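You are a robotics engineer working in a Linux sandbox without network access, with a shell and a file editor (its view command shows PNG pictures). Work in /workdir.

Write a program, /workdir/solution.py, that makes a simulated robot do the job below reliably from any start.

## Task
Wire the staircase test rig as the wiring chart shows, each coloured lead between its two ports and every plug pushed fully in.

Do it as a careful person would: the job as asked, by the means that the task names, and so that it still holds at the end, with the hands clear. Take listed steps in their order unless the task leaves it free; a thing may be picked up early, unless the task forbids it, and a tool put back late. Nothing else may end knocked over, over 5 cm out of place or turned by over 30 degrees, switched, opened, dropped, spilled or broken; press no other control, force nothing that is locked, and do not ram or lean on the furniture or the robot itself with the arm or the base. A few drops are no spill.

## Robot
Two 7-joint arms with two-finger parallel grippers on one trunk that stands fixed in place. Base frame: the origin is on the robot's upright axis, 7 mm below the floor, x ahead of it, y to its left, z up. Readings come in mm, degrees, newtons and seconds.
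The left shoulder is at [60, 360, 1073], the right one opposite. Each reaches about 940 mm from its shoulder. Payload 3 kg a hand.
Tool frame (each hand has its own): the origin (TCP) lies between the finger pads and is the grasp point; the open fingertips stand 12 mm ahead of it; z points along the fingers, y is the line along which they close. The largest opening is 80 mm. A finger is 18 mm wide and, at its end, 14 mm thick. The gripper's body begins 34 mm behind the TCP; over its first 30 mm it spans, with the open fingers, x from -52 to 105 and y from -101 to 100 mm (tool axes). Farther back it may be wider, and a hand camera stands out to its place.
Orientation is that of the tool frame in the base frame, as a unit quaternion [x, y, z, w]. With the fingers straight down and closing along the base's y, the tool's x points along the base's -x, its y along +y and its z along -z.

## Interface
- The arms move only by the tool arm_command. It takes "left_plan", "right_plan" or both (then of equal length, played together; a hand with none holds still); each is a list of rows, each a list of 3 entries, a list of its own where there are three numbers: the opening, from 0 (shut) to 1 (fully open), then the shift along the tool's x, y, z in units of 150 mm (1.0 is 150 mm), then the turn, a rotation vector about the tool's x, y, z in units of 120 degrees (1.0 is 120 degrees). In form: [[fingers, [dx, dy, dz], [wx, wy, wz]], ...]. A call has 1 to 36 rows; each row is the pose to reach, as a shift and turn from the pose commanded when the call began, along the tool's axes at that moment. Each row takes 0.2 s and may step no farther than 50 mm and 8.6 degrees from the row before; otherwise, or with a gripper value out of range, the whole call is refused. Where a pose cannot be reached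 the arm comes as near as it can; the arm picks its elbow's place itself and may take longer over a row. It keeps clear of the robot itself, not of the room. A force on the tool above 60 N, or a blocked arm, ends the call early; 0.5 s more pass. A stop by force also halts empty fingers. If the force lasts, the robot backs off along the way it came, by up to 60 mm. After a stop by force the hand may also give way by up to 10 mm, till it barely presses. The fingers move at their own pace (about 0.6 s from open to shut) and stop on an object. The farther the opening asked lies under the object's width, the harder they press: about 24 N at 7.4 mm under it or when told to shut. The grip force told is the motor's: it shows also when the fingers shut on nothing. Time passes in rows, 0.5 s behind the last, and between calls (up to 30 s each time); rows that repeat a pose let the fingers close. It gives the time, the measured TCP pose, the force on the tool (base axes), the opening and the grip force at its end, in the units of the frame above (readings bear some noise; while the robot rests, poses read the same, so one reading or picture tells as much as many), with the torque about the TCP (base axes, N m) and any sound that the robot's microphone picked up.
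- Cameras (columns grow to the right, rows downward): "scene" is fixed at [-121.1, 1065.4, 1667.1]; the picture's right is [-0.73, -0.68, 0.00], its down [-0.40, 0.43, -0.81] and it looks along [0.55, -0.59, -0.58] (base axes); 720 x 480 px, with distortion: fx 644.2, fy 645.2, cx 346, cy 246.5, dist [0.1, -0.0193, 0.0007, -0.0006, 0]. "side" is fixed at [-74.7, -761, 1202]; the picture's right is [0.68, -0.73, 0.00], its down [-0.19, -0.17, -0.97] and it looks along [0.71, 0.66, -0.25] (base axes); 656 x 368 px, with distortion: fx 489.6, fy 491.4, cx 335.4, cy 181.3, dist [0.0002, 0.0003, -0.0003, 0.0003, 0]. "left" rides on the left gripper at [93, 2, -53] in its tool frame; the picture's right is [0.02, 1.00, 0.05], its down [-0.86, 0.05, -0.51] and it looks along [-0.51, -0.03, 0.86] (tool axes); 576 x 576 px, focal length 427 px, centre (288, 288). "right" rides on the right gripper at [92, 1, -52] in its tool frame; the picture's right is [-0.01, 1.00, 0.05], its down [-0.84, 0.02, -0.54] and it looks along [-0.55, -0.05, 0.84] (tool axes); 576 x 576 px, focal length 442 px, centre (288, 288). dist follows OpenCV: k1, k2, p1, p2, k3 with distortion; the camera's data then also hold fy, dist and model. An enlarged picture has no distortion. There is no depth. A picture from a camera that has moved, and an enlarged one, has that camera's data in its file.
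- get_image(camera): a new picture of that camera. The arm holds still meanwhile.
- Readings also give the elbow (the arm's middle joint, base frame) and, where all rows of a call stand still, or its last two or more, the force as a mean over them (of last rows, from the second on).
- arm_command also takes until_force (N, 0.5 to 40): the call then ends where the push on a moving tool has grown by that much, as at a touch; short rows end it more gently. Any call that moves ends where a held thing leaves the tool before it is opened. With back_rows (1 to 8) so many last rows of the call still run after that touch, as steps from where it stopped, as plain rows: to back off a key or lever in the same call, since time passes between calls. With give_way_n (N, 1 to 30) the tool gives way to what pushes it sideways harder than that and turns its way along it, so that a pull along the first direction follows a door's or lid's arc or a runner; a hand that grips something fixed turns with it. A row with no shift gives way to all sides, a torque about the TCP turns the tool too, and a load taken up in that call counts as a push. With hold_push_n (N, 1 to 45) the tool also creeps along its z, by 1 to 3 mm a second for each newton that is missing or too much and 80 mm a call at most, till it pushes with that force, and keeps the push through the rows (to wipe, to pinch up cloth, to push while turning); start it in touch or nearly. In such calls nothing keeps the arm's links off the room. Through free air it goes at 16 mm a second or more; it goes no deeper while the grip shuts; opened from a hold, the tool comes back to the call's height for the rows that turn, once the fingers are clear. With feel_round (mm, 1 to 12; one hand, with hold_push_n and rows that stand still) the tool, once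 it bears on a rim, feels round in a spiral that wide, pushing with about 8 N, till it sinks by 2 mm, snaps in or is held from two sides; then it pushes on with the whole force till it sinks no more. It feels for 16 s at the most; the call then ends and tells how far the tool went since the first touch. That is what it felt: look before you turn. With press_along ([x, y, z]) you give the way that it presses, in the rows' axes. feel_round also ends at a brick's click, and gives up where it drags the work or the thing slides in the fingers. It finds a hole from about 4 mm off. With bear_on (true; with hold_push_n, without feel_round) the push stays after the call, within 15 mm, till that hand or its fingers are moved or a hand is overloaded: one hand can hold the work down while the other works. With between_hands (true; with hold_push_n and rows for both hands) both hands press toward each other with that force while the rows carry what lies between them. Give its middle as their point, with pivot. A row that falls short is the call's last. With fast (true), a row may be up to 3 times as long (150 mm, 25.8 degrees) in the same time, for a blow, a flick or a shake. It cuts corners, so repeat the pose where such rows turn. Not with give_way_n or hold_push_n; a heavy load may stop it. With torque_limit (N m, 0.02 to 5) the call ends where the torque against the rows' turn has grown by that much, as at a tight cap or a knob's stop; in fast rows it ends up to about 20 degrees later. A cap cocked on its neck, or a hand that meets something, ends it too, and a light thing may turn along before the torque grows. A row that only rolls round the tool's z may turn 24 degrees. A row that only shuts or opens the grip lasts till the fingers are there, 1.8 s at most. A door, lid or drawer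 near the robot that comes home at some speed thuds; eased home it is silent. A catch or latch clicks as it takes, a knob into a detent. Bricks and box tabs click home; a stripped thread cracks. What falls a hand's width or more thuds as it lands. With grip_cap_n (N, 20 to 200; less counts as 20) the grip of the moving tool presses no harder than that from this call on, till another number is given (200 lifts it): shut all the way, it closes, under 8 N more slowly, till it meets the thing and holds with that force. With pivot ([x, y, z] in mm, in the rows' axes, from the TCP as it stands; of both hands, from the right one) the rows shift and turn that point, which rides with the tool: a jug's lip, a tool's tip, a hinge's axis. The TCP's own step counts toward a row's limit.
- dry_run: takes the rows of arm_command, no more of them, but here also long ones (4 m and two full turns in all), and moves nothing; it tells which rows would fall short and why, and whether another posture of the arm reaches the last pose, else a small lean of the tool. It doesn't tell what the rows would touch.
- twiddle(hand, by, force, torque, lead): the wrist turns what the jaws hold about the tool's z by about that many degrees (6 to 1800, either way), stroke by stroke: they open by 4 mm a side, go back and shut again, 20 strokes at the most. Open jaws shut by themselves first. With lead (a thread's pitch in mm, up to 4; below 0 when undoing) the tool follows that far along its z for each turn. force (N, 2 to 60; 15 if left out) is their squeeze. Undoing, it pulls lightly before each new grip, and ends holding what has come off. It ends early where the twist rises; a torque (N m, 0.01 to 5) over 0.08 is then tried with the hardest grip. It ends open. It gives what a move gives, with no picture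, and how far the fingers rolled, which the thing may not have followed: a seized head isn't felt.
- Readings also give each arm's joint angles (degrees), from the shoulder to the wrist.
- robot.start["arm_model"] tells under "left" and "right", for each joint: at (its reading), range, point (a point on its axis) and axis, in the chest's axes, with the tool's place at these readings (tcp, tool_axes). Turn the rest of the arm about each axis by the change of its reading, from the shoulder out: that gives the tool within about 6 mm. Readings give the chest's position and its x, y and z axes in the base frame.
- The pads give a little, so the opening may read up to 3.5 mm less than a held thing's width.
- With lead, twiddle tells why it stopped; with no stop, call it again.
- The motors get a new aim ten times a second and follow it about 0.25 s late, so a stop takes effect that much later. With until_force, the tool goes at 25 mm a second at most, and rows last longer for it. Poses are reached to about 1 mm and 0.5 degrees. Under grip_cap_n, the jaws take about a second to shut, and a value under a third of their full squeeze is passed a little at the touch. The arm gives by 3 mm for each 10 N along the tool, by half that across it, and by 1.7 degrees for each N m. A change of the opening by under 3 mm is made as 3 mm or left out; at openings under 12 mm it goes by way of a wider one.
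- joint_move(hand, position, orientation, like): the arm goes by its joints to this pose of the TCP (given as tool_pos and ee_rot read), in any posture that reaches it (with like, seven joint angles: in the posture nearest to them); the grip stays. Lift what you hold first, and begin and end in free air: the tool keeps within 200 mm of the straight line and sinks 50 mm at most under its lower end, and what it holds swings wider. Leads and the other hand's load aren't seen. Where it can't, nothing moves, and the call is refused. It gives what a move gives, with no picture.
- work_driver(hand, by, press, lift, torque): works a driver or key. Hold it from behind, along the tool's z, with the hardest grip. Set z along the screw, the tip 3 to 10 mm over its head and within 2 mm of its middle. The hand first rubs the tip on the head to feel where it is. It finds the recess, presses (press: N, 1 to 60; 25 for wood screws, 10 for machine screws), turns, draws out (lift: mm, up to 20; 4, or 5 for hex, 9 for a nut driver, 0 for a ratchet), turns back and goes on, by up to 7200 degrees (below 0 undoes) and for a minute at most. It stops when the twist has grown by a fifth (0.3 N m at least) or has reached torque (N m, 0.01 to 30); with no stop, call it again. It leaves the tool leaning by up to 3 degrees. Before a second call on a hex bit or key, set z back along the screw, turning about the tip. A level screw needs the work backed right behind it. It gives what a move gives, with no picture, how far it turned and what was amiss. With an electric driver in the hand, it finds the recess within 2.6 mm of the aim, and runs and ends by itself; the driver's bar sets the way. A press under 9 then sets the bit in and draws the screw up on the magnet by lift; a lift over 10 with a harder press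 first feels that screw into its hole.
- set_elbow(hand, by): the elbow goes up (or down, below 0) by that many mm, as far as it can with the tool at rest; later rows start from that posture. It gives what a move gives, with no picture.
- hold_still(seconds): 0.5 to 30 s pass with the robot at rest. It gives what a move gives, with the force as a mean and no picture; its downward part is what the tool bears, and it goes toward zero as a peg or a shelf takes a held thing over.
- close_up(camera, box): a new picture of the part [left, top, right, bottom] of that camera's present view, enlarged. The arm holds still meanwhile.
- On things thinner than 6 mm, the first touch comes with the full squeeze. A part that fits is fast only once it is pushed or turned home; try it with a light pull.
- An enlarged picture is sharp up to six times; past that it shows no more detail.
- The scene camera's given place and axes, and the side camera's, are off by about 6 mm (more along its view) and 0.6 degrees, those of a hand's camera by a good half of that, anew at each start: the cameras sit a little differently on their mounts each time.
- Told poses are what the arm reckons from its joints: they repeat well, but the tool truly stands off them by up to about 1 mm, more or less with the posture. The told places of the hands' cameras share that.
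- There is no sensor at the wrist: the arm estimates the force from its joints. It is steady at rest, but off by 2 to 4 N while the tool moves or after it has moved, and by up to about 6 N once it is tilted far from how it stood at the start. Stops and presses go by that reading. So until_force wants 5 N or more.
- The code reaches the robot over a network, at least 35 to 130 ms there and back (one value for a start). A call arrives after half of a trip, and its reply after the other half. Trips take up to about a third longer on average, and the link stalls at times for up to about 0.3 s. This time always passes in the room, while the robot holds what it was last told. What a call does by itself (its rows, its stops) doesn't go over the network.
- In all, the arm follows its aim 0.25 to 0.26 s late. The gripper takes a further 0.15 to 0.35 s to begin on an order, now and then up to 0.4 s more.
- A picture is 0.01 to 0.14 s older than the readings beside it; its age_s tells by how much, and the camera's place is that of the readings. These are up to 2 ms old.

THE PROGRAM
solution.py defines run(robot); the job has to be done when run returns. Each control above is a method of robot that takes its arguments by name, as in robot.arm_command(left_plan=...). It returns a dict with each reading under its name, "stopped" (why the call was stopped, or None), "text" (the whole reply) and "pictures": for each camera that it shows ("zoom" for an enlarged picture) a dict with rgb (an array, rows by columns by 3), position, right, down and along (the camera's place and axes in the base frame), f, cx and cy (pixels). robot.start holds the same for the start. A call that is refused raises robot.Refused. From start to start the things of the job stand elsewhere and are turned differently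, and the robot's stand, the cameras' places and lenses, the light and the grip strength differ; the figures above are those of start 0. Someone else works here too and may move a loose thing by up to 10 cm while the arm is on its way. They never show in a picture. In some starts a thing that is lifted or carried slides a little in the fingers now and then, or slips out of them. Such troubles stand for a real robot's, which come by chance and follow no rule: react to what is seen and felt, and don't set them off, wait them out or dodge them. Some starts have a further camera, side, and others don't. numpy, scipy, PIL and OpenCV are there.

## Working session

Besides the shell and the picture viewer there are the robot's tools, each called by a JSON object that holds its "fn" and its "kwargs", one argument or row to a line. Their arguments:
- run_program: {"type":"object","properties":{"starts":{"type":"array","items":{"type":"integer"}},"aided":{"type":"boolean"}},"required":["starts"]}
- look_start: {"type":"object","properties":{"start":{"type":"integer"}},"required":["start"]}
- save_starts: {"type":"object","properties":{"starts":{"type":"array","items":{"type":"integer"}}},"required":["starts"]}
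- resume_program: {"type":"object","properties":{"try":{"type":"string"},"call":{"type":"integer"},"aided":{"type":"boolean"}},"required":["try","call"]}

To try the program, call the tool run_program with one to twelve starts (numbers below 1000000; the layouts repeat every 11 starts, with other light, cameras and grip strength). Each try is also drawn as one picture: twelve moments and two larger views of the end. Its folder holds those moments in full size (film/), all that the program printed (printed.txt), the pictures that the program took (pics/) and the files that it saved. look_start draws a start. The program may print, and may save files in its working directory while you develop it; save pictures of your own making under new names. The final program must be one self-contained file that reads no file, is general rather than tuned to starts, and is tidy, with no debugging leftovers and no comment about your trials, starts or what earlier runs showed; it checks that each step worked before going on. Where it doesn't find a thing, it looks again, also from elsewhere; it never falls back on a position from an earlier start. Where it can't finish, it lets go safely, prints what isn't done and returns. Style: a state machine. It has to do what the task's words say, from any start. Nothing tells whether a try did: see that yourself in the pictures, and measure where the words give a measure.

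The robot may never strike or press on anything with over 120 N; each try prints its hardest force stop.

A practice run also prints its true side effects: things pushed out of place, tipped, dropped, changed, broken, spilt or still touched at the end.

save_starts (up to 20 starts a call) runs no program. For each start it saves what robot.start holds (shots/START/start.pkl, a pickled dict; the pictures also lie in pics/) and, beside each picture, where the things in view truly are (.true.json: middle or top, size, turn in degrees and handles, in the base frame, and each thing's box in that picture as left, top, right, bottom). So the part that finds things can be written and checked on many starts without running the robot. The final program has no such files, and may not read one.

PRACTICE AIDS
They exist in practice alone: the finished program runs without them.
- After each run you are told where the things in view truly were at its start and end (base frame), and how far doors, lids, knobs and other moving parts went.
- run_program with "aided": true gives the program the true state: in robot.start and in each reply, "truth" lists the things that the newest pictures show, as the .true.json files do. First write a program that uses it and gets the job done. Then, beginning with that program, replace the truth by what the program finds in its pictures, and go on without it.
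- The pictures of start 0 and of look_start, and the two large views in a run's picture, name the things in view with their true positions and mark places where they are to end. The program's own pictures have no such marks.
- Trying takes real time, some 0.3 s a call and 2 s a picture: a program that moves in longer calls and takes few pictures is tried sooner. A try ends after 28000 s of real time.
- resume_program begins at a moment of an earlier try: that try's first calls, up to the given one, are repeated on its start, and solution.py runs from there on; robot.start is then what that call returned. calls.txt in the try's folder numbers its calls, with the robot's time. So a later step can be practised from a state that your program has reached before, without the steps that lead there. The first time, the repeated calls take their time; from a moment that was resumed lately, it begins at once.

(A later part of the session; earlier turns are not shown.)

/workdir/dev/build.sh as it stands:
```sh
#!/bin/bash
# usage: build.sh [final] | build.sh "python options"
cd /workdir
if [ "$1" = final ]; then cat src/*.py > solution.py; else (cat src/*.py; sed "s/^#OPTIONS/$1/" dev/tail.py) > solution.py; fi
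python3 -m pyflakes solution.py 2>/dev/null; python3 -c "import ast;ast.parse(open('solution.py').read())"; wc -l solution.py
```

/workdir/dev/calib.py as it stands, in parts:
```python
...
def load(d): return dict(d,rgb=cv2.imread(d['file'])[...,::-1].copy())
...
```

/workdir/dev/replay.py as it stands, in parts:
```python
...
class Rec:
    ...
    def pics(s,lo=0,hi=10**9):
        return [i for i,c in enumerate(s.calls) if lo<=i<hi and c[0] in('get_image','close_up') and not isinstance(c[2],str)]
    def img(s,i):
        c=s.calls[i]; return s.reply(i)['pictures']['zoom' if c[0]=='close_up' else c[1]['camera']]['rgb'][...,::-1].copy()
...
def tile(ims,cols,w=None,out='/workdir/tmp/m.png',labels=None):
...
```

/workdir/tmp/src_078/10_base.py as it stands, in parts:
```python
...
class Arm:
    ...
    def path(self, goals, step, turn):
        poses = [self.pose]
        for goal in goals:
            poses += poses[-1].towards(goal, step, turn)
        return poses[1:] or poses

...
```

{"fn": "run_program", "kwargs": {
  "starts": [700001,143,140]
}}

```text
start 700001: the program ran to its end; ended at 1199 s after 592 calls; force stops 0; side effects: none; picture: runs/081_start700001/film.png
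truly, at the start (base frame, mm): brown test lead middle [742.0, 97.0, 738.0]; brown plug middle [854.0, 102.0, 742.0], turned -99.0 degrees; brown plug middle [848.0, 58.0, 742.0], turned -99.0 degrees; black test lead middle [741.0, 213.0, 738.0]; black plug middle [849.0, 259.0, 742.0], turned -74.0 degrees; black plug middle [840.0, 237.0, 742.0], turned -62.0 degrees; yellow test lead middle [798.0, 156.0, 738.0]; yellow plug middle [908.0, 167.0, 742.0], turned -92.0 degrees; yellow plug middle [905.0, 124.0, 742.0], turned -100.0 degrees; red test lead middle [780.0, -454.0, 739.0]; red plug middle [890.0, -451.0, 742.0], turned -130.0 degrees; red plug middle [861.0, -485.0, 742.0], turned -130.0 degrees; blue test lead middle [547.0, -678.0, 738.0]; blue plug middle [644.0, -621.0, 742.0], turned -71.0 degrees; blue plug middle [658.0, -663.0, 742.0], turned -71.0 degrees; right test rig rocker middle [728.0, -283.0, 815.0], turned to -6.0 degrees (shut -6.0, open 6.0)
truly, at the end (base frame, mm): brown test lead middle [588.0, -110.0, 749.0]; brown plug middle [687.0, -146.0, 764.0], turned -98.0 degrees; brown plug middle [695.0, -94.0, 764.0], turned -98.0 degrees; black test lead middle [618.0, -125.0, 748.0]; black plug middle [706.0, -17.0, 764.0], turned -98.0 degrees; black plug middle [674.0, -236.0, 764.0], turned -98.0 degrees; yellow test lead middle [601.0, -151.0, 762.0]; yellow plug middle [668.0, -274.0, 764.0], turned -99.0 degrees; yellow plug middle [700.0, -56.0, 764.0], turned -98.0 degrees; red test lead middle [558.0, -322.0, 751.0]; red plug middle [655.0, -364.0, 764.0], turned -99.0 degrees; red plug middle [662.0, -312.0, 764.0], turned -98.0 degrees; blue test lead middle [585.0, -282.0, 758.0]; blue plug middle [649.0, -402.0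, 764.0], turned -99.0 degrees; blue plug middle [681.0, -184.0, 764.0], turned -98.0 degrees; right test rig rocker middle [728.0, -283.0, 815.0], turned to -6.0 degrees (shut -6.0, open 6.0)
truly, parts that move: right test rig rocker turns from -6 (shut) to 6 (open) degrees: -6 at the start, -6 to -6 on the way, -6 at the end; left test rig rocker turns from -6 (shut) to 6 (open) degrees: -6 at the start, -6 to -6 on the way, -6 at the end

start 143: the program ran to its end; ended at 1050 s after 510 calls; force stops 0; side effects: none; picture: runs/081_start143/film.png
truly, at the start (base frame, mm): brown test lead middle [561.0, 393.0, 750.0]; brown plug middle [673.0, 399.0, 754.0], turned -98.0 degrees; brown plug middle [667.0, 356.0, 754.0], turned -98.0 degrees; black test lead middle [612.0, 614.0, 750.0]; black plug middle [721.0, 587.0, 754.0], turned -115.0 degrees; black plug middle [702.0, 547.0, 754.0], turned -115.0 degrees; yellow test lead middle [769.0, 366.0, 750.0]; yellow plug middle [866.0, 413.0, 754.0], turned -68.0 degrees; yellow plug middle [883.0, 372.0, 754.0], turned -68.0 degrees; red test lead middle [716.0, -240.0, 750.0]; red plug middle [816.0, -191.0, 754.0], turned -76.0 degrees; red plug middle [827.0, -234.0, 754.0], turned -76.0 degrees; blue test lead middle [745.0, -308.0, 750.0]; blue plug middle [856.0, -296.0, 754.0], turned -95.0 degrees; blue plug middle [853.0, -340.0, 754.0], turned -95.0 degrees; right test rig rocker middle [787.0, 34.0, 826.0], turned to -6.0 degrees (shut -6.0, open 6.0)
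truly, at the end (base frame, mm): brown test lead middle [592.0, 173.0, 761.0]; brown plug middle [699.0, 146.0, 776.0], turned -77.0 degrees; brown plug middle [688.0, 197.0, 776.0], turned -77.0 degrees; black test lead middle [620.0, 145.0, 769.0]; black plug middle [720.0, 58.0, 776.0], turned -77.0 degrees; black plug middle [670.0, 272.0, 776.0], turned -77.0 degrees; yellow test lead middle [619.0, 113.0, 770.0]; yellow plug middle [728.0, 20.0, 776.0], turned -77.0 degrees; yellow plug middle [679.0, 235.0, 776.0], turned -77.0 degrees; red test lead middle [645.0, -74.0, 763.0]; red plug middle [749.0, -68.0, 776.0], turned -77.0 degrees; red plug middle [737.0, -17.0, 776.0], turned -77.0 degrees; blue test lead middle [652.0, -18.0, 771.0]; blue plug middle [757.0, -106.0, 776.0], turned -78.0 degrees; blue plug middle [708.0, 109.0, 776.0], turned -77.0 degrees; left test rig rocker middle [738.0, 248.0, 826.0], turned to -6.0 degrees (shut -6.0, open 6.0)
truly, parts that move: right test rig rocker turns from -6 (shut) to 6 (open) degrees: -6 at the start, -6 to -6 on the way, -6 at the end; left test rig rocker turns from -6 (shut) to 6 (open) degrees: -6 at the start, -6 to -6 on the way, -6 at the end

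start 140: the program ran to its end; ended at 1176 s after 577 calls; force stops 0; side effects: none; picture: runs/081_start140/film.png
truly, at the start (base frame, mm): brown test lead middle [797.0, 155.0, 736.0]; brown plug middle [904.0, 176.0, 739.0], turned -85.0 degrees; brown plug middle [907.0, 132.0, 739.0], turned -85.0 degrees; black test lead middle [817.0, 218.0, 736.0]; black plug middle [918.0, 262.0, 739.0], turned -78.0 degrees; black plug middle [928.0, 219.0, 739.0], turned -78.0 degrees; yellow test lead middle [703.0, 285.0, 736.0]; yellow plug middle [808.0, 319.0, 739.0], turned -83.0 degrees; yellow plug middle [813.0, 276.0, 739.0], turned -83.0 degrees; red test lead middle [778.0, -448.0, 736.0]; red plug middle [855.0, -369.0, 739.0], turned -57.0 degrees; red plug middle [881.0, -406.0, 739.0], turned -55.0 degrees; blue test lead middle [706.0, -493.0, 747.0]; blue plug middle [806.0, -530.0, 739.0], turned 153.0 degrees; blue plug middle [780.0, -574.0, 739.0], turned -57.0 degrees; right test rig rocker middle [758.0, -167.0, 809.0], turned to -6.0 degrees (shut -6.0, open 6.0)
truly, at the end (base frame, mm): brown test lead middle [607.0, -7.0, 759.0]; brown plug middle [708.0, 9.0, 761.0], turned -92.0 degrees; brown plug middle [705.0, -41.0, 761.0], turned 36.0 degrees; black test lead middle [618.0, -16.0, 758.0]; black plug middle [702.0, -128.0, 761.0], turned -93.0 degrees; black plug middle [711.0, 82.0, 761.0], turned -92.0 degrees; yellow test lead middle [623.0, -55.0, 753.0]; yellow plug middle [700.0, -165.0, 761.0], turned -93.0 degrees; yellow plug middle [709.0, 45.0, 761.0], turned -92.0 degrees; red test lead middle [597.0, -238.0, 748.0]; red plug middle [696.0, -252.0, 761.0], turned -93.0 degrees; red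 plug middle [698.0, -202.0, 761.0], turned -93.0 degrees; blue test lead middle [624.0, -177.0, 753.0]; blue plug middle [695.0, -288.0, 761.0], turned -85.0 degrees; blue plug middle [704.0, -78.0, 761.0], turned -92.0 degrees
truly, parts that move: right test rig rocker turns from -6 (shut) to 6 (open) degrees: -6 at the start, -6 to -6 on the way, -6 at the end; left test rig rocker turns from -6 (shut) to 6 (open) degrees: -6 at the start, -6 to -6 on the way, -6 at the end
```

```bash
cd /workdir && dev/build.sh final && for d in runs/081_*; do echo "== $d: $(grep -c 'NO SNAP' $d/printed.txt) nosnap; gaps $(grep ' gap ' $d/printed.txt | awk '{printf "%s ", $3}'); $(grep -e 'All leads' -e 'Not done' $d/printed.txt)"; grep -e TROUBLE -e work_in -e pull_out -e set_down -e take_again -e Traceback $d/printed.txt | cut -c1-200; done; python3 - <<'EOF'
exec(open('/workdir/dev/replay.py').read())
import glob
ims=[]
for run in ('081_start700001','081_start143'):
    R=Rec(run); P=R.pics()[-2:]
    for i in P:
        ims.append(R.img(i)); print(run,[l for l in R.calls[i-2][2]['text'].split('\n') if 'reach' in l])
tile(ims,4,320)
EOF
```

```text
1737 solution.py
== runs/081_start140: 0 nosnap; gaps 0.6 0.2 0.4 0.6 0.2 0.6 0.2 -0.4 -0.4 0.4 ; All leads are in.
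== runs/081_start143: 0 nosnap; gaps 0.4 0.4 0.4 0.6 0.2 0.8 0.6 0.8 1.0 0.8 ; All leads are in.
== runs/081_start700001: 0 nosnap; gaps 0.2 0.6 0.2 0.4 0.2 0.2 0.4 -0.2 -0.2 0.2 ; All leads are in.
081_start700001 []
081_start700001 ['left hand out of reach, approached as far as the arm can: row 18 (row 18: the arm is stretched; short by 11.0 mm and 0.0 degrees)']
081_start143 []
081_start143 []
```

View /workdir/tmp/m.png

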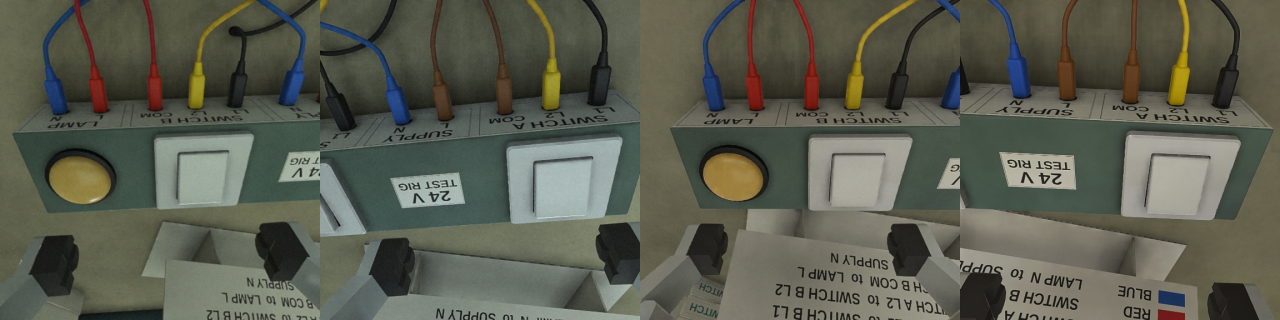

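```bash
cd /workdir && cp -r src tmp/src_081 && cp solution.py tmp/final_081.py && python3 dev/lint.py && grep -c -e pickle -e DEV_ -e "open(" -e truth solution.py; md5sum solution.py; grep -n -i -E '(#|""").*(start [0-9]|trial|earlier run|run [0-9]|debug)' solution.py; grep -n 'print(' solution.py
```

```text
unused []
undefined ['trouble']
long []
0
d7b7570481d3d252710b44039d6ca20d  solution.py
1175:                print(f"{state.__name__}: {trouble}")
1733:        print(f"Not done. Leads not fully plugged in: {', '.join(undone)}." if undone else "All leads are in.")
```

{"fn": "run_program", "kwargs": {
  "starts": [900000,900001,900002,900003,900004,900005,900006,900007,900008,900009,900010,956789]
}}

```text
start 900000: the program ran to its end; ended at 1340 s after 650 calls; force stops 0; side effects: none; picture: runs/082_start900000/film.png
truly, at the start (base frame, mm): brown test lead middle [666.0, 186.0, 742.0]; brown plug middle [764.0, 132.0, 746.0], turned -130.0 degrees; brown plug middle [735.0, 99.0, 746.0], turned -130.0 degrees; black test lead middle [707.0, 365.0, 742.0]; black plug middle [815.0, 337.0, 746.0], turned -116.0 degrees; black plug middle [796.0, 298.0, 746.0], turned -116.0 degrees; yellow test lead middle [803.0, 214.0, 742.0]; yellow plug middle [911.0, 185.0, 746.0], turned -117.0 degrees; yellow plug middle [891.0, 145.0, 746.0], turned -117.0 degrees; red test lead middle [776.0, -513.0, 748.0]; red plug middle [875.0, -464.0, 746.0], turned -75.0 degrees; red plug middle [887.0, -507.0, 746.0], turned -75.0 degrees; blue test lead middle [701.0, -462.0, 742.0]; blue plug middle [797.0, -519.0, 746.0], turned -132.0 degrees; blue plug middle [768.0, -552.0, 746.0], turned -132.0 degrees; right test rig rocker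 middle [751.0, -230.0, 819.0], turned to -6.0 degrees (shut -6.0, open 6.0)
truly, at the end (base frame, mm): brown test lead middle [617.0, -64.0, 759.0]; brown plug middle [707.0, -95.0, 768.0], turned -97.0 degrees; brown plug middle [713.0, -43.0, 768.0], turned -97.0 degrees; black test lead middle [633.0, -66.0, 760.0]; black plug middle [696.0, -184.0, 768.0], turned -97.0 degrees; black plug middle [723.0, 33.0, 768.0], turned -97.0 degrees; yellow test lead middle [618.0, -98.0, 774.0]; yellow plug middle [692.0, -223.0, 768.0], turned -98.0 degrees; yellow plug middle [718.0, -5.0, 768.0], turned -96.0 degrees; red test lead middle [585.0, -295.0, 756.0]; red plug middle [681.0, -313.0, 768.0], turned -97.0 degrees; red plug middle [687.0, -261.0, 768.0], turned -97.0 degrees; blue test lead middle [609.0, -233.0, 766.0]; blue plug middle [676.0, -351.0, 768.0], turned -97.0 degrees; blue plug middle [702.0, -133.0, 768.0], turned -97.0 degrees; right test rig rocker middle [751.0, -230.0, 819.0], turned to -6.0 degrees (shut -6.0, open 6.0)
truly, parts that move: right test rig rocker turns from -6 (shut) to 6 (open) degrees: -6 at the start, -6 to -6 on the way, -6 at the end; left test rig rocker turns from -6 (shut) to 6 (open) degrees: -6 at the start, -6 to -6 on the way, -6 at the end
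touch_down: a finger came down on something
All leads are in.

start 900001: the program ran to its end; ended at 1133 s after 545 calls; force stops 0; side effects: none; picture: runs/082_start900001/film.png
truly, at the start (base frame, mm): brown test lead middle [706.0, 162.0, 742.0]; brown plug middle [791.0, 233.0, 746.0], turned -61.0 degrees; brown plug middle [812.0, 195.0, 746.0], turned -62.0 degrees; black test lead middle [627.0, 449.0, 742.0]; black plug middle [731.0, 408.0, 746.0], turned -123.0 degrees; black plug middle [707.0, 372.0, 746.0], turned -123.0 degrees; yellow test lead middle [793.0, 256.0, 742.0]; yellow plug middle [882.0, 292.0, 746.0], turned -57.0 degrees; yellow plug middle [906.0, 255.0, 746.0], turned -57.0 degrees; red test lead middle [660.0, -390.0, 742.0]; red plug middle [759.0, -340.0, 746.0], turned -75.0 degrees; red plug middle [770.0, -383.0, 746.0], turned -75.0 degrees; blue test lead middle [782.0, -401.0, 742.0]; blue plug middle [893.0, -391.0, 746.0], turned -124.0 degrees; blue plug middle [869.0, -428.0, 746.0], turned -124.0 degrees; right test rig rocker middle [763.0, -142.0, 817.0], turned to -6.0 degrees (shut -6.0, open 6.0)
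truly, at the end (base frame, mm): brown test lead middle [603.0, 23.0, 754.0]; brown plug middle [705.0, -15.0, 768.0], turned -90.0 degrees; brown plug middle [705.0, 36.0, 768.0], turned -90.0 degrees; black test lead middle [625.0, 6.0, 759.0]; black plug middle [705.0, -103.0, 768.0], turned -91.0 degrees; black plug middle [705.0, 111.0, 768.0], turned -90.0 degrees; yellow test lead middle [624.0, -32.0, 772.0]; yellow plug middle [704.0, -141.0, 768.0], turned -90.0 degrees; yellow plug middle [705.0, 74.0, 768.0], turned -90.0 degrees; red test lead middle [604.0, -218.0, 754.0]; red plug middle [704.0, -230.0, 768.0], turned -90.0 degrees; red plug middle [704.0, -179.0, 768.0], turned -90.0 degrees; blue test lead middle [628.0, -157.0, 767.0]; blue plug middle [704.0, -268.0, 768.0], turned -91.0 degrees; blue plug middle [705.0, -53.0, 768.0], turned -90.0 degrees
truly, parts that move: right test rig rocker turns from -6 (shut) to 6 (open) degrees: -6 at the start, -6 to -6 on the way, -6 at the end; left test rig rocker turns from -6 (shut) to 6 (open) degrees: -6 at the start, -6 to -6 on the way, -6 at the end
All leads are in.

start 900002: the program ran to its end; ended at 1086 s after 549 calls; force stops 0; side effects: none; picture: runs/082_start900002/film.png
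truly, at the start (base frame, mm): brown test lead middle [744.0, 121.0, 739.0]; brown plug middle [851.0, 153.0, 743.0], turned -85.0 degrees; brown plug middle [855.0, 109.0, 743.0], turned -85.0 degrees; black test lead middle [656.0, 345.0, 739.0]; black plug middle [766.0, 366.0, 743.0], turned -90.0 degrees; black plug middle [765.0, 322.0, 743.0], turned -90.0 degrees; yellow test lead middle [738.0, 241.0, 739.0]; yellow plug middle [849.0, 248.0, 743.0], turned -98.0 degrees; yellow plug middle [843.0, 204.0, 743.0], turned -98.0 degrees; red test lead middle [800.0, -494.0, 742.0]; red plug middle [902.0, -449.0, 743.0], turned -82.0 degrees; red plug middle [909.0, -493.0, 743.0], turned -82.0 degrees; blue test lead middle [652.0, -474.0, 739.0]; blue plug middle [762.0, -459.0, 743.0], turned -94.0 degrees; blue plug middle [759.0, -503.0, 743.0], turned -94.0 degrees; right test rig rocker middle [756.0, -218.0, 815.0], turned to -6.0 degrees (shut -6.0, open 6.0)
truly, at the end (base frame, mm): brown test lead middle [607.0, -45.0, 754.0]; brown plug middle [708.0, -85.0, 765.0], turned -95.0 degrees; brown plug middle [713.0, -34.0, 765.0], turned -95.0 degrees; black test lead middle [637.0, -59.0, 753.0]; black plug middle [700.0, -175.0, 765.0], turned -96.0 degrees; black plug middle [720.0, 42.0, 765.0], turned -94.0 degrees; yellow test lead middle [623.0, -93.0, 756.0]; yellow plug middle [697.0, -213.0, 765.0], turned -96.0 degrees; yellow plug middle [716.0, 4.0, 765.0], turned -95.0 degrees; red test lead middle [590.0, -278.0, 752.0]; red plug middle [689.0, -303.0, 765.0], turned -95.0 degrees; red plug middle [693.0, -251.0, 765.0], turned -95.0 degrees; blue test lead middle [613.0, -226.0, 759.0]; blue plug middle [685.0, -341.0, 765.0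], turned -95.0 degrees; blue plug middle [705.0, -123.0, 765.0], turned -95.0 degrees
truly, parts that move: right test rig rocker turns from -6 (shut) to 6 (open) degrees: -6 at the start, -6 to -6 on the way, -6 at the end; left test rig rocker turns from -6 (shut) to 6 (open) degrees: -6 at the start, -6 to -6 on the way, -6 at the end
All leads are in.

start 900003: the program ran to its end; ended at 1169 s after 570 calls; force stops 0; side effects: none; picture: runs/082_start900003/film.png
truly, at the start (base frame, mm): brown test lead middle [742.0, 97.0, 738.0]; brown plug middle [854.0, 102.0, 742.0], turned -99.0 degrees; brown plug middle [848.0, 59.0, 742.0], turned -99.0 degrees; black test lead middle [741.0, 213.0, 738.0]; black plug middle [849.0, 259.0, 742.0], turned -74.0 degrees; black plug middle [840.0, 236.0, 742.0], turned -63.0 degrees; yellow test lead middle [799.0, 157.0, 738.0]; yellow plug middle [910.0, 169.0, 742.0], turned -91.0 degrees; yellow plug middle [905.0, 124.0, 742.0], turned -100.0 degrees; red test lead middle [780.0, -454.0, 739.0]; red plug middle [890.0, -451.0, 742.0], turned -130.0 degrees; red plug middle [862.0, -485.0, 742.0], turned -130.0 degrees; blue test lead middle [548.0, -678.0, 738.0]; blue plug middle [644.0, -621.0, 742.0], turned -71.0 degrees; blue plug middle [658.0, -662.0, 742.0], turned -71.0 degrees; right test rig rocker middle [728.0, -283.0, 815.0], turned to -6.0 degrees (shut -6.0, open 6.0)
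truly, at the end (base frame, mm): brown test lead middle [589.0, -106.0, 749.0]; brown plug middle [687.0, -145.0, 764.0], turned -98.0 degrees; brown plug middle [695.0, -94.0, 764.0], turned -98.0 degrees; black test lead middle [618.0, -124.0, 748.0]; black plug middle [706.0, -17.0, 764.0], turned -98.0 degrees; black plug middle [674.0, -235.0, 764.0], turned -98.0 degrees; yellow test lead middle [601.0, -151.0, 761.0]; yellow plug middle [668.0, -274.0, 764.0], turned -98.0 degrees; yellow plug middle [700.0, -55.0, 764.0], turned -98.0 degrees; red test lead middle [560.0, -319.0, 750.0]; red plug middle [655.0, -364.0, 764.0], turned -99.0 degrees; red plug middle [663.0, -312.0, 764.0], turned -98.0 degrees; blue test lead middle [584.0, -282.0, 758.0]; blue plug middle [649.0, -402.0, 764.0], turned -99.0 degrees; blue plug middle [681.0, -184.0, 764.0], turned -98.0 degrees; right test rig rocker middle [728.0, -283.0, 815.0], turned to -6.0 degrees (shut -6.0, open 6.0)
truly, parts that move: right test rig rocker turns from -6 (shut) to 6 (open) degrees: -6 at the start, -6 to -6 on the way, -6 at the end; left test rig rocker turns from -6 (shut) to 6 (open) degrees: -6 at the start, -6 to -6 on the way, -6 at the end
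All leads are in.

start 900004: the program ran to its end; ended at 1059 s after 516 calls; force stops 0; side effects: none; picture: runs/082_start900004/film.png
truly, at the start (base frame, mm): brown test lead middle [647.0, 180.0, 734.0]; brown plug middle [729.0, 255.0, 737.0], turned -59.0 degrees; brown plug middle [752.0, 217.0, 737.0], turned -59.0 degrees; black test lead middle [624.0, 446.0, 734.0]; black plug middle [734.0, 456.0, 737.0], turned -96.0 degrees; black plug middle [729.0, 412.0, 737.0], turned -96.0 degrees; yellow test lead middle [762.0, 284.0, 734.0]; yellow plug middle [856.0, 320.0, 737.0], turned -64.0 degrees; yellow plug middle [875.0, 280.0, 737.0], turned -64.0 degrees; red test lead middle [663.0, -282.0, 734.0]; red plug middle [762.0, -331.0, 737.0], turned -128.0 degrees; red plug middle [735.0, -365.0, 737.0], turned -128.0 degrees; blue test lead middle [779.0, -437.0, 734.0]; blue plug middle [888.0, -460.0, 737.0], turned -113.0 degrees; blue plug middle [870.0, -500.0, 737.0], turned -113.0 degrees; right test rig rocker middle [774.0, -132.0, 807.0], turned to -6.0 degrees (shut -6.0, open 6.0)
truly, at the end (base frame, mm): brown test lead middle [617.0, 38.0, 744.0]; brown plug middle [716.0, -8.0, 759.0], turned -90.0 degrees; brown plug middle [716.0, 42.0, 759.0], turned -90.0 degrees; black test lead middle [639.0, 10.0, 751.0]; black plug middle [716.0, -95.0, 759.0], turned -90.0 degrees; black plug middle [716.0, 116.0, 759.0], turned -90.0 degrees; yellow test lead middle [628.0, -23.0, 753.0]; yellow plug middle [716.0, -132.0, 759.0], turned -90.0 degrees; yellow plug middle [716.0, 79.0, 759.0], turned -90.0 degrees; red test lead middle [622.0, -181.0, 750.0]; red plug middle [716.0, -220.0, 759.0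], turned -90.0 degrees; red plug middle [716.0, -170.0, 759.0], turned -90.0 degrees; blue test lead middle [625.0, -155.0, 765.0]; blue plug middle [716.0, -257.0, 759.0], turned -91.0 degrees; blue plug middle [716.0, -45.0, 759.0], turned -90.0 degrees
truly, parts that move: right test rig rocker turns from -6 (shut) to 6 (open) degrees: -6 at the start, -6 to -6 on the way, -6 at the end; left test rig rocker turns from -6 (shut) to 6 (open) degrees: -6 at the start, -6 to -6 on the way, -6 at the end
All leads are in.

start 900005: the program ran to its end; ended at 989 s after 497 calls; force stops 0; side effects: none; picture: runs/082_start900005/film.png
truly, at the start (base frame, mm): brown test lead middle [642.0, 171.0, 737.0]; brown plug middle [750.0, 200.0, 741.0], turned -86.0 degrees; brown plug middle [753.0, 156.0, 741.0], turned -86.0 degrees; black test lead middle [626.0, 398.0, 737.0]; black plug middle [737.0, 407.0, 741.0], turned -97.0 degrees; black plug middle [732.0, 363.0, 741.0], turned -97.0 degrees; yellow test lead middle [626.0, 248.0, 737.0]; yellow plug middle [733.0, 280.0, 741.0], turned -85.0 degrees; yellow plug middle [737.0, 236.0, 741.0], turned -85.0 degrees; red test lead middle [786.0, -370.0, 737.0]; red plug middle [880.0, -304.0, 741.0], turned -81.0 degrees; red plug middle [887.0, -348.0, 741.0], turned -81.0 degrees; blue test lead middle [681.0, -523.0, 737.0]; blue plug middle [793.0, -531.0, 741.0], turned -105.0 degrees; blue plug middle [782.0, -574.0, 741.0], turned -105.0 degrees; left test rig rocker middle [764.0, 43.0, 815.0], turned to -6.0 degrees (shut -6.0, open 6.0)
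truly, at the end (base frame, mm): brown test lead middle [597.0, -19.0, 752.0]; brown plug middle [701.0, -49.0, 764.0], turned -91.0 degrees; brown plug middle [702.0, 4.0, 764.0], turned -91.0 degrees; black test lead middle [629.0, -28.0, 752.0]; black plug middle [700.0, -141.0, 764.0], turned -91.0 degrees; black plug middle [703.0, 83.0, 764.0], turned -90.0 degrees; yellow test lead middle [617.0, -63.0, 754.0]; yellow plug middle [699.0, -180.0, 764.0], turned -91.0 degrees; yellow plug middle [702.0, 43.0, 764.0], turned -90.0 degrees; red test lead middle [596.0, -248.0, 750.0]; red plug middle [698.0, -272.0, 764.0], turned -91.0 degrees; red plug middle [699.0, -220.0, 764.0], turned -91.0 degrees; blue test lead middle [613.0, -199.0, 756.0]; blue plug middle [697.0, -312.0, 764.0], turned -91.0 degrees; blue plug middle [700.0, -88.0, 764.0], turned -91.0 degrees
truly, parts that move: left test rig rocker turns from -6 (shut) to 6 (open) degrees: -6 at the start, -6 to -6 on the way, -6 at the end; right test rig rocker turns from -6 (shut) to 6 (open) degrees: -6 at the start, -6 to -6 on the way, -6 at the end
All leads are in.

start 900006: the program ran to its end; ended at 1030 s after 519 calls; force stops 0; side effects: none; picture: runs/082_start900006/film.png
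truly, at the start (base frame, mm): brown test lead middle [797.0, 155.0, 736.0]; brown plug middle [904.0, 176.0, 739.0], turned -85.0 degrees; brown plug middle [908.0, 132.0, 739.0], turned -85.0 degrees; black test lead middle [817.0, 218.0, 736.0]; black plug middle [919.0, 262.0, 739.0], turned -78.0 degrees; black plug middle [928.0, 219.0, 739.0], turned -78.0 degrees; yellow test lead middle [703.0, 284.0, 736.0]; yellow plug middle [808.0, 319.0, 739.0], turned -83.0 degrees; yellow plug middle [813.0, 275.0, 739.0], turned -83.0 degrees; red test lead middle [778.0, -448.0, 736.0]; red plug middle [855.0, -370.0, 739.0], turned -57.0 degrees; red plug middle [881.0, -406.0, 739.0], turned -55.0 degrees; blue test lead middle [705.0, -495.0, 747.0]; blue plug middle [806.0, -531.0, 739.0], turned 130.0 degrees; blue plug middle [780.0, -575.0, 739.0], turned -60.0 degrees; left test rig rocker middle [767.0, 43.0, 809.0], turned to -6.0 degrees (shut -6.0, open 6.0)
truly, at the end (base frame, mm): brown test lead middle [606.0, -14.0, 758.0]; brown plug middle [707.0, 8.0, 761.0], turned -92.0 degrees; brown plug middle [705.0, -41.0, 761.0], turned 87.0 degrees; black test lead middle [618.0, -18.0, 756.0]; black plug middle [701.0, -128.0, 761.0], turned -93.0 degrees; black plug middle [711.0, 82.0, 761.0], turned -92.0 degrees; yellow test lead middle [623.0, -55.0, 753.0]; yellow plug middle [700.0, -165.0, 761.0], turned -93.0 degrees; yellow plug middle [709.0, 45.0, 761.0], turned -92.0 degrees; red test lead middle [600.0, -247.0, 748.0]; red plug middle [696.0, -252.0, 761.0], turned -93.0 degrees; red plug middle [698.0, -202.0, 760.0], turned -93.0 degrees; blue test lead middle [625.0, -178.0, 753.0]; blue plug middle [695.0, -288.0, 761.0],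 turned -77.0 degrees; blue plug middle [704.0, -78.0, 761.0], turned -92.0 degrees
truly, parts that move: left test rig rocker turns from -6 (shut) to 6 (open) degrees: -6 at the start, -6 to -6 on the way, -6 at the end; right test rig rocker turns from -6 (shut) to 6 (open) degrees: -6 at the start, -6 to -6 on the way, -6 at the end
All leads are in.

start 900007: the program ran to its end; ended at 1170 s after 584 calls; force stops 0; side effects: none; picture: runs/082_start900007/film.png
truly, at the start (base frame, mm): brown test lead middle [819.0, 203.0, 738.0]; brown plug middle [927.0, 181.0, 741.0], turned -113.0 degrees; brown plug middle [913.0, 140.0, 741.0], turned -113.0 degrees; black test lead middle [810.0, 396.0, 738.0]; black plug middle [921.0, 393.0, 741.0], turned -103.0 degrees; black plug middle [912.0, 350.0, 741.0], turned -103.0 degrees; yellow test lead middle [788.0, 239.0, 739.0]; yellow plug middle [879.0, 299.0, 741.0], turned -72.0 degrees; yellow plug middle [901.0, 253.0, 741.0], turned -71.0 degrees; red test lead middle [686.0, -384.0, 738.0]; red plug middle [797.0, -372.0, 741.0], turned -95.0 degrees; red plug middle [793.0, -415.0, 741.0], turned -95.0 degrees; blue test lead middle [757.0, -567.0, 738.0]; blue plug middle [850.0, -506.0, 741.0], turned -68.0 degrees; blue plug middle [866.0, -547.0, 741.0], turned -68.0 degrees; right test rig rocker middle [807.0, -161.0, 813.0], turned to -6.0 degrees (shut -6.0, open 6.0)
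truly, at the end (base frame, mm): brown test lead middle [642.0, -8.0, 749.0]; brown plug middle [746.0, -35.0, 763.0], turned -89.0 degrees; brown plug middle [745.0, 17.0, 763.0], turned -89.0 degrees; black test lead middle [661.0, -14.0, 762.0]; black plug middle [747.0, -124.0, 763.0], turned -89.0 degrees; black plug middle [744.0, 92.0, 764.0], turned -89.0 degrees; yellow test lead middle [663.0, -53.0, 756.0]; yellow plug middle [748.0, -162.0, 763.0], turned -90.0 degrees; yellow plug middle [745.0, 55.0, 764.0], turned -89.0 degrees; red test lead middle [656.0, -213.0, 756.0]; red plug middle [749.0, -251.0, 763.0], turned -89.0 degrees; red plug middle [748.0, -200.0, 763.0], turned -89.0 degrees; blue test lead middle [659.0, -186.0, 770.0]; blue plug middle [750.0, -289.0, 764.0], turned -90.0 degrees; blue plug middle [747.0, -73.0, 763.0], turned -89.0 degrees
truly, parts that move: right test rig rocker turns from -6 (shut) to 6 (open) degrees: -6 at the start, -6 to -6 on the way, -6 at the end; left test rig rocker turns from -6 (shut) to 6 (open) degrees: -6 at the start, -6 to -6 on the way, -6 at the end
All leads are in.

start 900008: the program ran to its end; ended at 935 s after 476 calls; force stops 0; side effects: none; picture: runs/082_start900008/film.png
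truly, at the start (base frame, mm): brown test lead middle [728.0, 292.0, 739.0]; brown plug middle [840.0, 288.0, 743.0], turned -103.0 degrees; brown plug middle [829.0, 245.0, 743.0], turned -103.0 degrees; black test lead middle [668.0, 507.0, 739.0]; black plug middle [777.0, 531.0, 743.0], turned -89.0 degrees; black plug middle [778.0, 487.0, 743.0], turned -89.0 degrees; yellow test lead middle [594.0, 364.0, 739.0]; yellow plug middle [698.0, 402.0, 743.0], turned -81.0 degrees; yellow plug middle [705.0, 358.0, 743.0], turned -81.0 degrees; red test lead middle [754.0, -283.0, 739.0]; red plug middle [865.0, -283.0, 743.0], turned -102.0 degrees; red plug middle [856.0, -326.0, 743.0], turned -102.0 degrees; blue test lead middle [646.0, -455.0, 739.0]; blue plug middle [746.0, -404.0, 743.0], turned -74.0 degrees; blue plug middle [758.0, -446.0, 743.0], turned -74.0 degrees; left test rig rocker middle [754.0, 146.0, 815.0], turned to -6.0 degrees (shut -6.0, open 6.0)
truly, at the end (base frame, mm): brown test lead middle [597.0, 80.0, 753.0]; brown plug middle [703.0, 50.0, 766.0], turned -84.0 degrees; brown plug middle [698.0, 102.0, 765.0], turned -85.0 degrees; black test lead middle [617.0, 62.0, 758.0]; black plug middle [711.0, -39.0, 765.0], turned -85.0 degrees; black plug middle [691.0, 178.0, 765.0], turned -84.0 degrees; yellow test lead middle [626.0, 25.0, 757.0]; yellow plug middle [715.0, -77.0, 765.0], turned -85.0 degrees; yellow plug middle [694.0, 140.0, 765.0], turned -84.0 degrees; red test lead middle [619.0, -158.0, 753.0]; red plug middle [723.0, -167.0, 765.0], turned -85.0 degrees; red plug middle [719.0, -116.0, 765.0], turned -85.0 degrees; blue test lead middle [637.0, -105.0, 759.0]; blue plug middle [727.0, -206.0, 765.0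], turned -85.0 degrees; blue plug middle [706.0, 12.0, 765.0], turned -85.0 degrees
truly, parts that move: left test rig rocker turns from -6 (shut) to 6 (open) degrees: -6 at the start, -6 to -6 on the way, -6 at the end; right test rig rocker turns from -6 (shut) to 6 (open) degrees: -6 at the start, -6 to -6 on the way, -6 at the end
All leads are in.

start 900009: the program ran to its end; ended at 1004 s after 492 calls; force stops 0; side effects: none; picture: runs/082_start900009/film.png
truly, at the start (base frame, mm): brown test lead middle [562.0, 393.0, 750.0]; brown plug middle [673.0, 399.0, 754.0], turned -98.0 degrees; brown plug middle [667.0, 356.0, 754.0], turned -98.0 degrees; black test lead middle [612.0, 614.0, 750.0]; black plug middle [721.0, 587.0, 754.0], turned -115.0 degrees; black plug middle [702.0, 547.0, 754.0], turned -115.0 degrees; yellow test lead middle [770.0, 366.0, 750.0]; yellow plug middle [866.0, 413.0, 754.0], turned -68.0 degrees; yellow plug middle [883.0, 372.0, 754.0], turned -68.0 degrees; red test lead middle [716.0, -240.0, 750.0]; red plug middle [816.0, -192.0, 754.0], turned -76.0 degrees; red plug middle [827.0, -234.0, 754.0], turned -76.0 degrees; blue test lead middle [745.0, -309.0, 750.0]; blue plug middle [856.0, -296.0, 754.0], turned -95.0 degrees; blue plug middle [853.0, -340.0, 754.0], turned -95.0 degrees; right test rig rocker middle [787.0, 34.0, 826.0], turned to -6.0 degrees (shut -6.0, open 6.0)
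truly, at the end (base frame, mm): brown test lead middle [591.0, 163.0, 761.0]; brown plug middle [699.0, 146.0, 776.0], turned -77.0 degrees; brown plug middle [688.0, 197.0, 776.0], turned -77.0 degrees; black test lead middle [621.0, 145.0, 768.0]; black plug middle [720.0, 58.0, 776.0], turned -77.0 degrees; black plug middle [670.0, 272.0, 776.0], turned -77.0 degrees; yellow test lead middle [620.0, 112.0, 769.0]; yellow plug middle [728.0, 20.0, 776.0], turned -77.0 degrees; yellow plug middle [679.0, 234.0, 776.0], turned -77.0 degrees; red test lead middle [645.0, -73.0, 763.0]; red plug middle [749.0, -68.0, 776.0], turned -77.0 degrees; red plug middle [737.0, -18.0, 776.0], turned -77.0 degrees; blue test lead middle [652.0, -18.0, 771.0]; blue plug middle [757.0, -106.0, 776.0], turned -78.0 degrees; blue plug middle [708.0, 108.0, 776.0], turned -77.0 degrees; left test rig rocker middle [738.0, 248.0, 826.0], turned to -6.0 degrees (shut -6.0, open 6.0)
truly, parts that move: right test rig rocker turns from -6 (shut) to 6 (open) degrees: -6 at the start, -6 to -6 on the way, -6 at the end; left test rig rocker turns from -6 (shut) to 6 (open) degrees: -6 at the start, -6 to -6 on the way, -6 at the end
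All leads are in.

start 900010: the program ran to its end; ended at 2806 s after 1511 calls; force stops 0; side effects: none; picture: runs/082_start900010/film.png
truly, at the start (base frame, mm): brown test lead middle [769.0, 257.0, 749.0]; brown plug middle [863.0, 199.0, 751.0], turned -131.0 degrees; brown plug middle [846.0, 179.0, 751.0], turned -128.0 degrees; black test lead middle [665.0, 402.0, 747.0]; black plug middle [777.0, 409.0, 751.0], turned -98.0 degrees; black plug middle [771.0, 365.0, 751.0], turned -98.0 degrees; yellow test lead middle [775.0, 277.0, 749.0]; yellow plug middle [883.0, 302.0, 751.0], turned -87.0 degrees; yellow plug middle [883.0, 282.0, 751.0], turned -76.0 degrees; red test lead middle [822.0, -350.0, 747.0]; red plug middle [933.0, -334.0, 751.0], turned -117.0 degrees; red plug middle [913.0, -374.0, 751.0], turned -117.0 degrees; blue test lead middle [819.0, -434.0, 747.0]; blue plug middle [930.0, -433.0, 751.0], turned -101.0 degrees; blue plug middle [922.0, -476.0, 751.0], turned -101.0 degrees; right test rig rocker middle [791.0, -162.0, 823.0], turned to -6.0 degrees (shut -6.0, open 6.0)
truly, at the end (base frame, mm): brown test lead middle [633.0, 6.0, 759.0]; brown plug middle [735.0, -32.0, 773.0], turned -92.0 degrees; brown plug middle [737.0, 20.0, 773.0], turned -92.0 degrees; black test lead middle [654.0, -9.0, 766.0]; black plug middle [732.0, -122.0, 773.0], turned -92.0 degrees; black plug middle [739.0, 96.0, 773.0], turned -91.0 degrees; yellow test lead middle [587.0, 56.0, 717.0]; yellow plug middle [557.0, 54.0, 563.0], turned 3.0 degrees; yellow plug middle [738.0, 58.0, 773.0], turned -92.0 degrees; red test lead middle [628.0, -212.0, 757.0]; red plug middle [728.0, -250.0, 773.0],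 turned -92.0 degrees; red plug middle [730.0, -199.0, 773.0], turned -92.0 degrees; blue test lead middle [642.0, -178.0, 771.0]; blue plug middle [727.0, -289.0, 773.0], turned -92.0 degrees; blue plug middle [734.0, -70.0, 773.0], turned -92.0 degrees
truly, parts that move: right test rig rocker turns from -6 (shut) to 6 (open) degrees: -6 at the start, -6 to -6 on the way, -6 at the end; left test rig rocker turns from -6 (shut) to 6 (open) degrees: -6 at the start, -6 to -6 on the way, -6 at the end
choose: no loose plug is in view and within reach
choose: no loose plug is in view and within reach
choose: no loose plug is in view and within reach
choose: no loose plug is in view and within reach
choose: no loose plug is in view and within reach
choose: no loose plug is in view and within reach
choose: no loose plug is in view and within reach
choose: no loose plug is in view and within reach
choose: no loose plug is in view and within reach
choose: no loose plug is in view and within reach
choose: no loose plug is in view and within reach
choose: no loose plug is in view and within reach
choose: no loose plug is in view and within reach
choose: no loose plug is in view and within reach
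choose: no loose plug is in view and within reach
choose: no loose plug is in view and within reach
choose: no loose plug is in view and within reach
choose: no loose plug is in view and within reach
choose: no loose plug is in view and within reach
choose: no loose plug is in view and within reach
choose: no loose plug is in view and within reach
choose: no loose plug is in view and within reach
choose: no loose plug is in view and within reach
choose: no loose plug is in view and within reach
choose: no loose plug is in view and within reach
choose: no loose plug is in view and within reach
Not done. Leads not fully plugged in: yellow.

start 956789: the program ran to its end; ended at 1251 s after 603 calls; force stops 0; side effects: none; picture: runs/082_start956789/film.png
truly, at the start (base frame, mm): brown test lead middle [819.0, 203.0, 738.0]; brown plug middle [927.0, 181.0, 741.0], turned -113.0 degrees; brown plug middle [913.0, 140.0, 741.0], turned -113.0 degrees; black test lead middle [810.0, 396.0, 738.0]; black plug middle [921.0, 393.0, 741.0], turned -103.0 degrees; black plug middle [912.0, 351.0, 741.0], turned -103.0 degrees; yellow test lead middle [788.0, 239.0, 739.0]; yellow plug middle [880.0, 297.0, 741.0], turned -74.0 degrees; yellow plug middle [901.0, 253.0, 741.0], turned -71.0 degrees; red test lead middle [687.0, -384.0, 738.0]; red plug middle [797.0, -371.0, 741.0], turned -95.0 degrees; red plug middle [793.0, -415.0, 741.0], turned -95.0 degrees; blue test lead middle [757.0, -567.0, 738.0]; blue plug middle [850.0, -506.0, 741.0], turned -68.0 degrees; blue plug middle [866.0, -546.0, 741.0], turned -68.0 degrees; right test rig rocker middle [807.0, -161.0, 813.0], turned to -6.0 degrees (shut -6.0, open 6.0)
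truly, at the end (base frame, mm): brown test lead middle [650.0, -9.0, 755.0]; brown plug middle [746.0, -34.0, 763.0], turned -89.0 degrees; brown plug middle [745.0, 17.0, 763.0], turned -89.0 degrees; black test lead middle [657.0, -13.0, 771.0]; black plug middle [747.0, -123.0, 764.0], turned -90.0 degrees; black plug middle [744.0, 92.0, 764.0], turned -88.0 degrees; yellow test lead middle [665.0, -53.0, 755.0]; yellow plug middle [748.0, -161.0, 764.0], turned -89.0 degrees; yellow plug middle [745.0, 55.0, 763.0], turned -89.0 degrees; red test lead middle [656.0, -213.0, 755.0]; red plug middle [749.0, -251.0, 763.0], turned -89.0 degrees; red plug middle [749.0, -199.0, 763.0], turned -89.0 degrees; blue test lead middle [658.0, -186.0, 771.0]; blue plug middle [750.0, -288.0, 764.0], turned -90.0 degrees; blue plug middle [747.0, -72.0, 763.0], turned -89.0 degrees
truly, parts that move: right test rig rocker turns from -6 (shut) to 6 (open) degrees: -6 at the start, -6 to -6 on the way, -6 at the end; left test rig rocker turns from -6 (shut) to 6 (open) degrees: -6 at the start, -6 to -6 on the way, -6 at the end
All leads are in.
```

```bash
cd /workdir && cat dev/pics.py && python3 - <<'EOF'
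import glob,json,os
F=sorted(glob.glob('/workdir/runs/082_start900010/pics/*.json'),key=lambda f:int(os.path.basename(f).split('_')[0]))
print(' '.join(f"{os.path.basename(f)[:-5]}({json.load(open(f))['position'][2]:.0f})" for f in F[18:100]))
EOF
```

```text
exec(open('/workdir/dev/replay.py').read())
# usage: pics.py cols width run:lo:hi ...
ims=[];lab=[]
for a in sys.argv[3:]:
    run,lo,hi=a.split(':'); R=Rec(run)
    for i in R.pics(int(lo),int(hi)): ims.append(R.img(i)); lab.append(f'{run} {i}')
tile(ims,int(sys.argv[1]),int(sys.argv[2]),labels=lab)
056_right(1086) 060_right(1143) 064_right(1103) 067_right(1163) 072_left(1146) 076_left(1104) 080_left(1166) 083_left(896) 099_zoom(864) 102_zoom(864) 122_left(1106) 125_left(1166) 129_left(926) 148_left(1104) 151_left(1166) 156_right(895) 170_zoom(863) 174_zoom(863) 191_right(1104) 194_right(1163) 198_left(880) 216_left(1107) 220_left(1168) 223_left(926) 236_left(1166) 239_left(926) 253_left(1165) 256_left(926) 269_left(1165) 272_left(927) 285_left(1166) 289_left(895) 302_zoom(864) 305_zoom(864) 320_left(1106) 323_left(1166) 326_left(927) 343_left(1106) 347_left(1164) 350_left(1146) 353_left(1166) 357_right(1103) 360_right(1164) 363_right(1144) 366_right(1163) 371_left(928) 388_left(1107) 391_left(1166) 394_left(1146) 397_left(1166) 401_right(1103) 405_right(1163) 408_right(1144) 411_right(1162) 415_left(895) 428_zoom(864) 431_zoom(864) 446_left(1106) 450_left(1166) 453_left(1146) 456_left(1165) 460_right(1104) 463_right(1163) 466_right(1144) 469_right(1164) 473_left(896) 486_zoom(864) 489_zoom(864) 504_left(1105) 507_left(1166) 510_left(1146) 513_left(1166) 517_right(1103) 520_right(1163) 523_right(1143) 526_right(1164) 530_right(882) 546_right(1103) 550_right(1162) 553_right(1144) 556_right(1163) 560_left(1106)
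```

```bash
cd /workdir && python3 - <<'EOF'
exec(open('/workdir/dev/replay.py').read())
N=['285_left','320_left','323_left','326_left','343_left','347_left','350_left','357_right']
tile([cv2.imread(f'/workdir/runs/082_start900010/pics/{n}.png') for n in N],4,330,labels=N)
EOF
```

```text
(no output)
```

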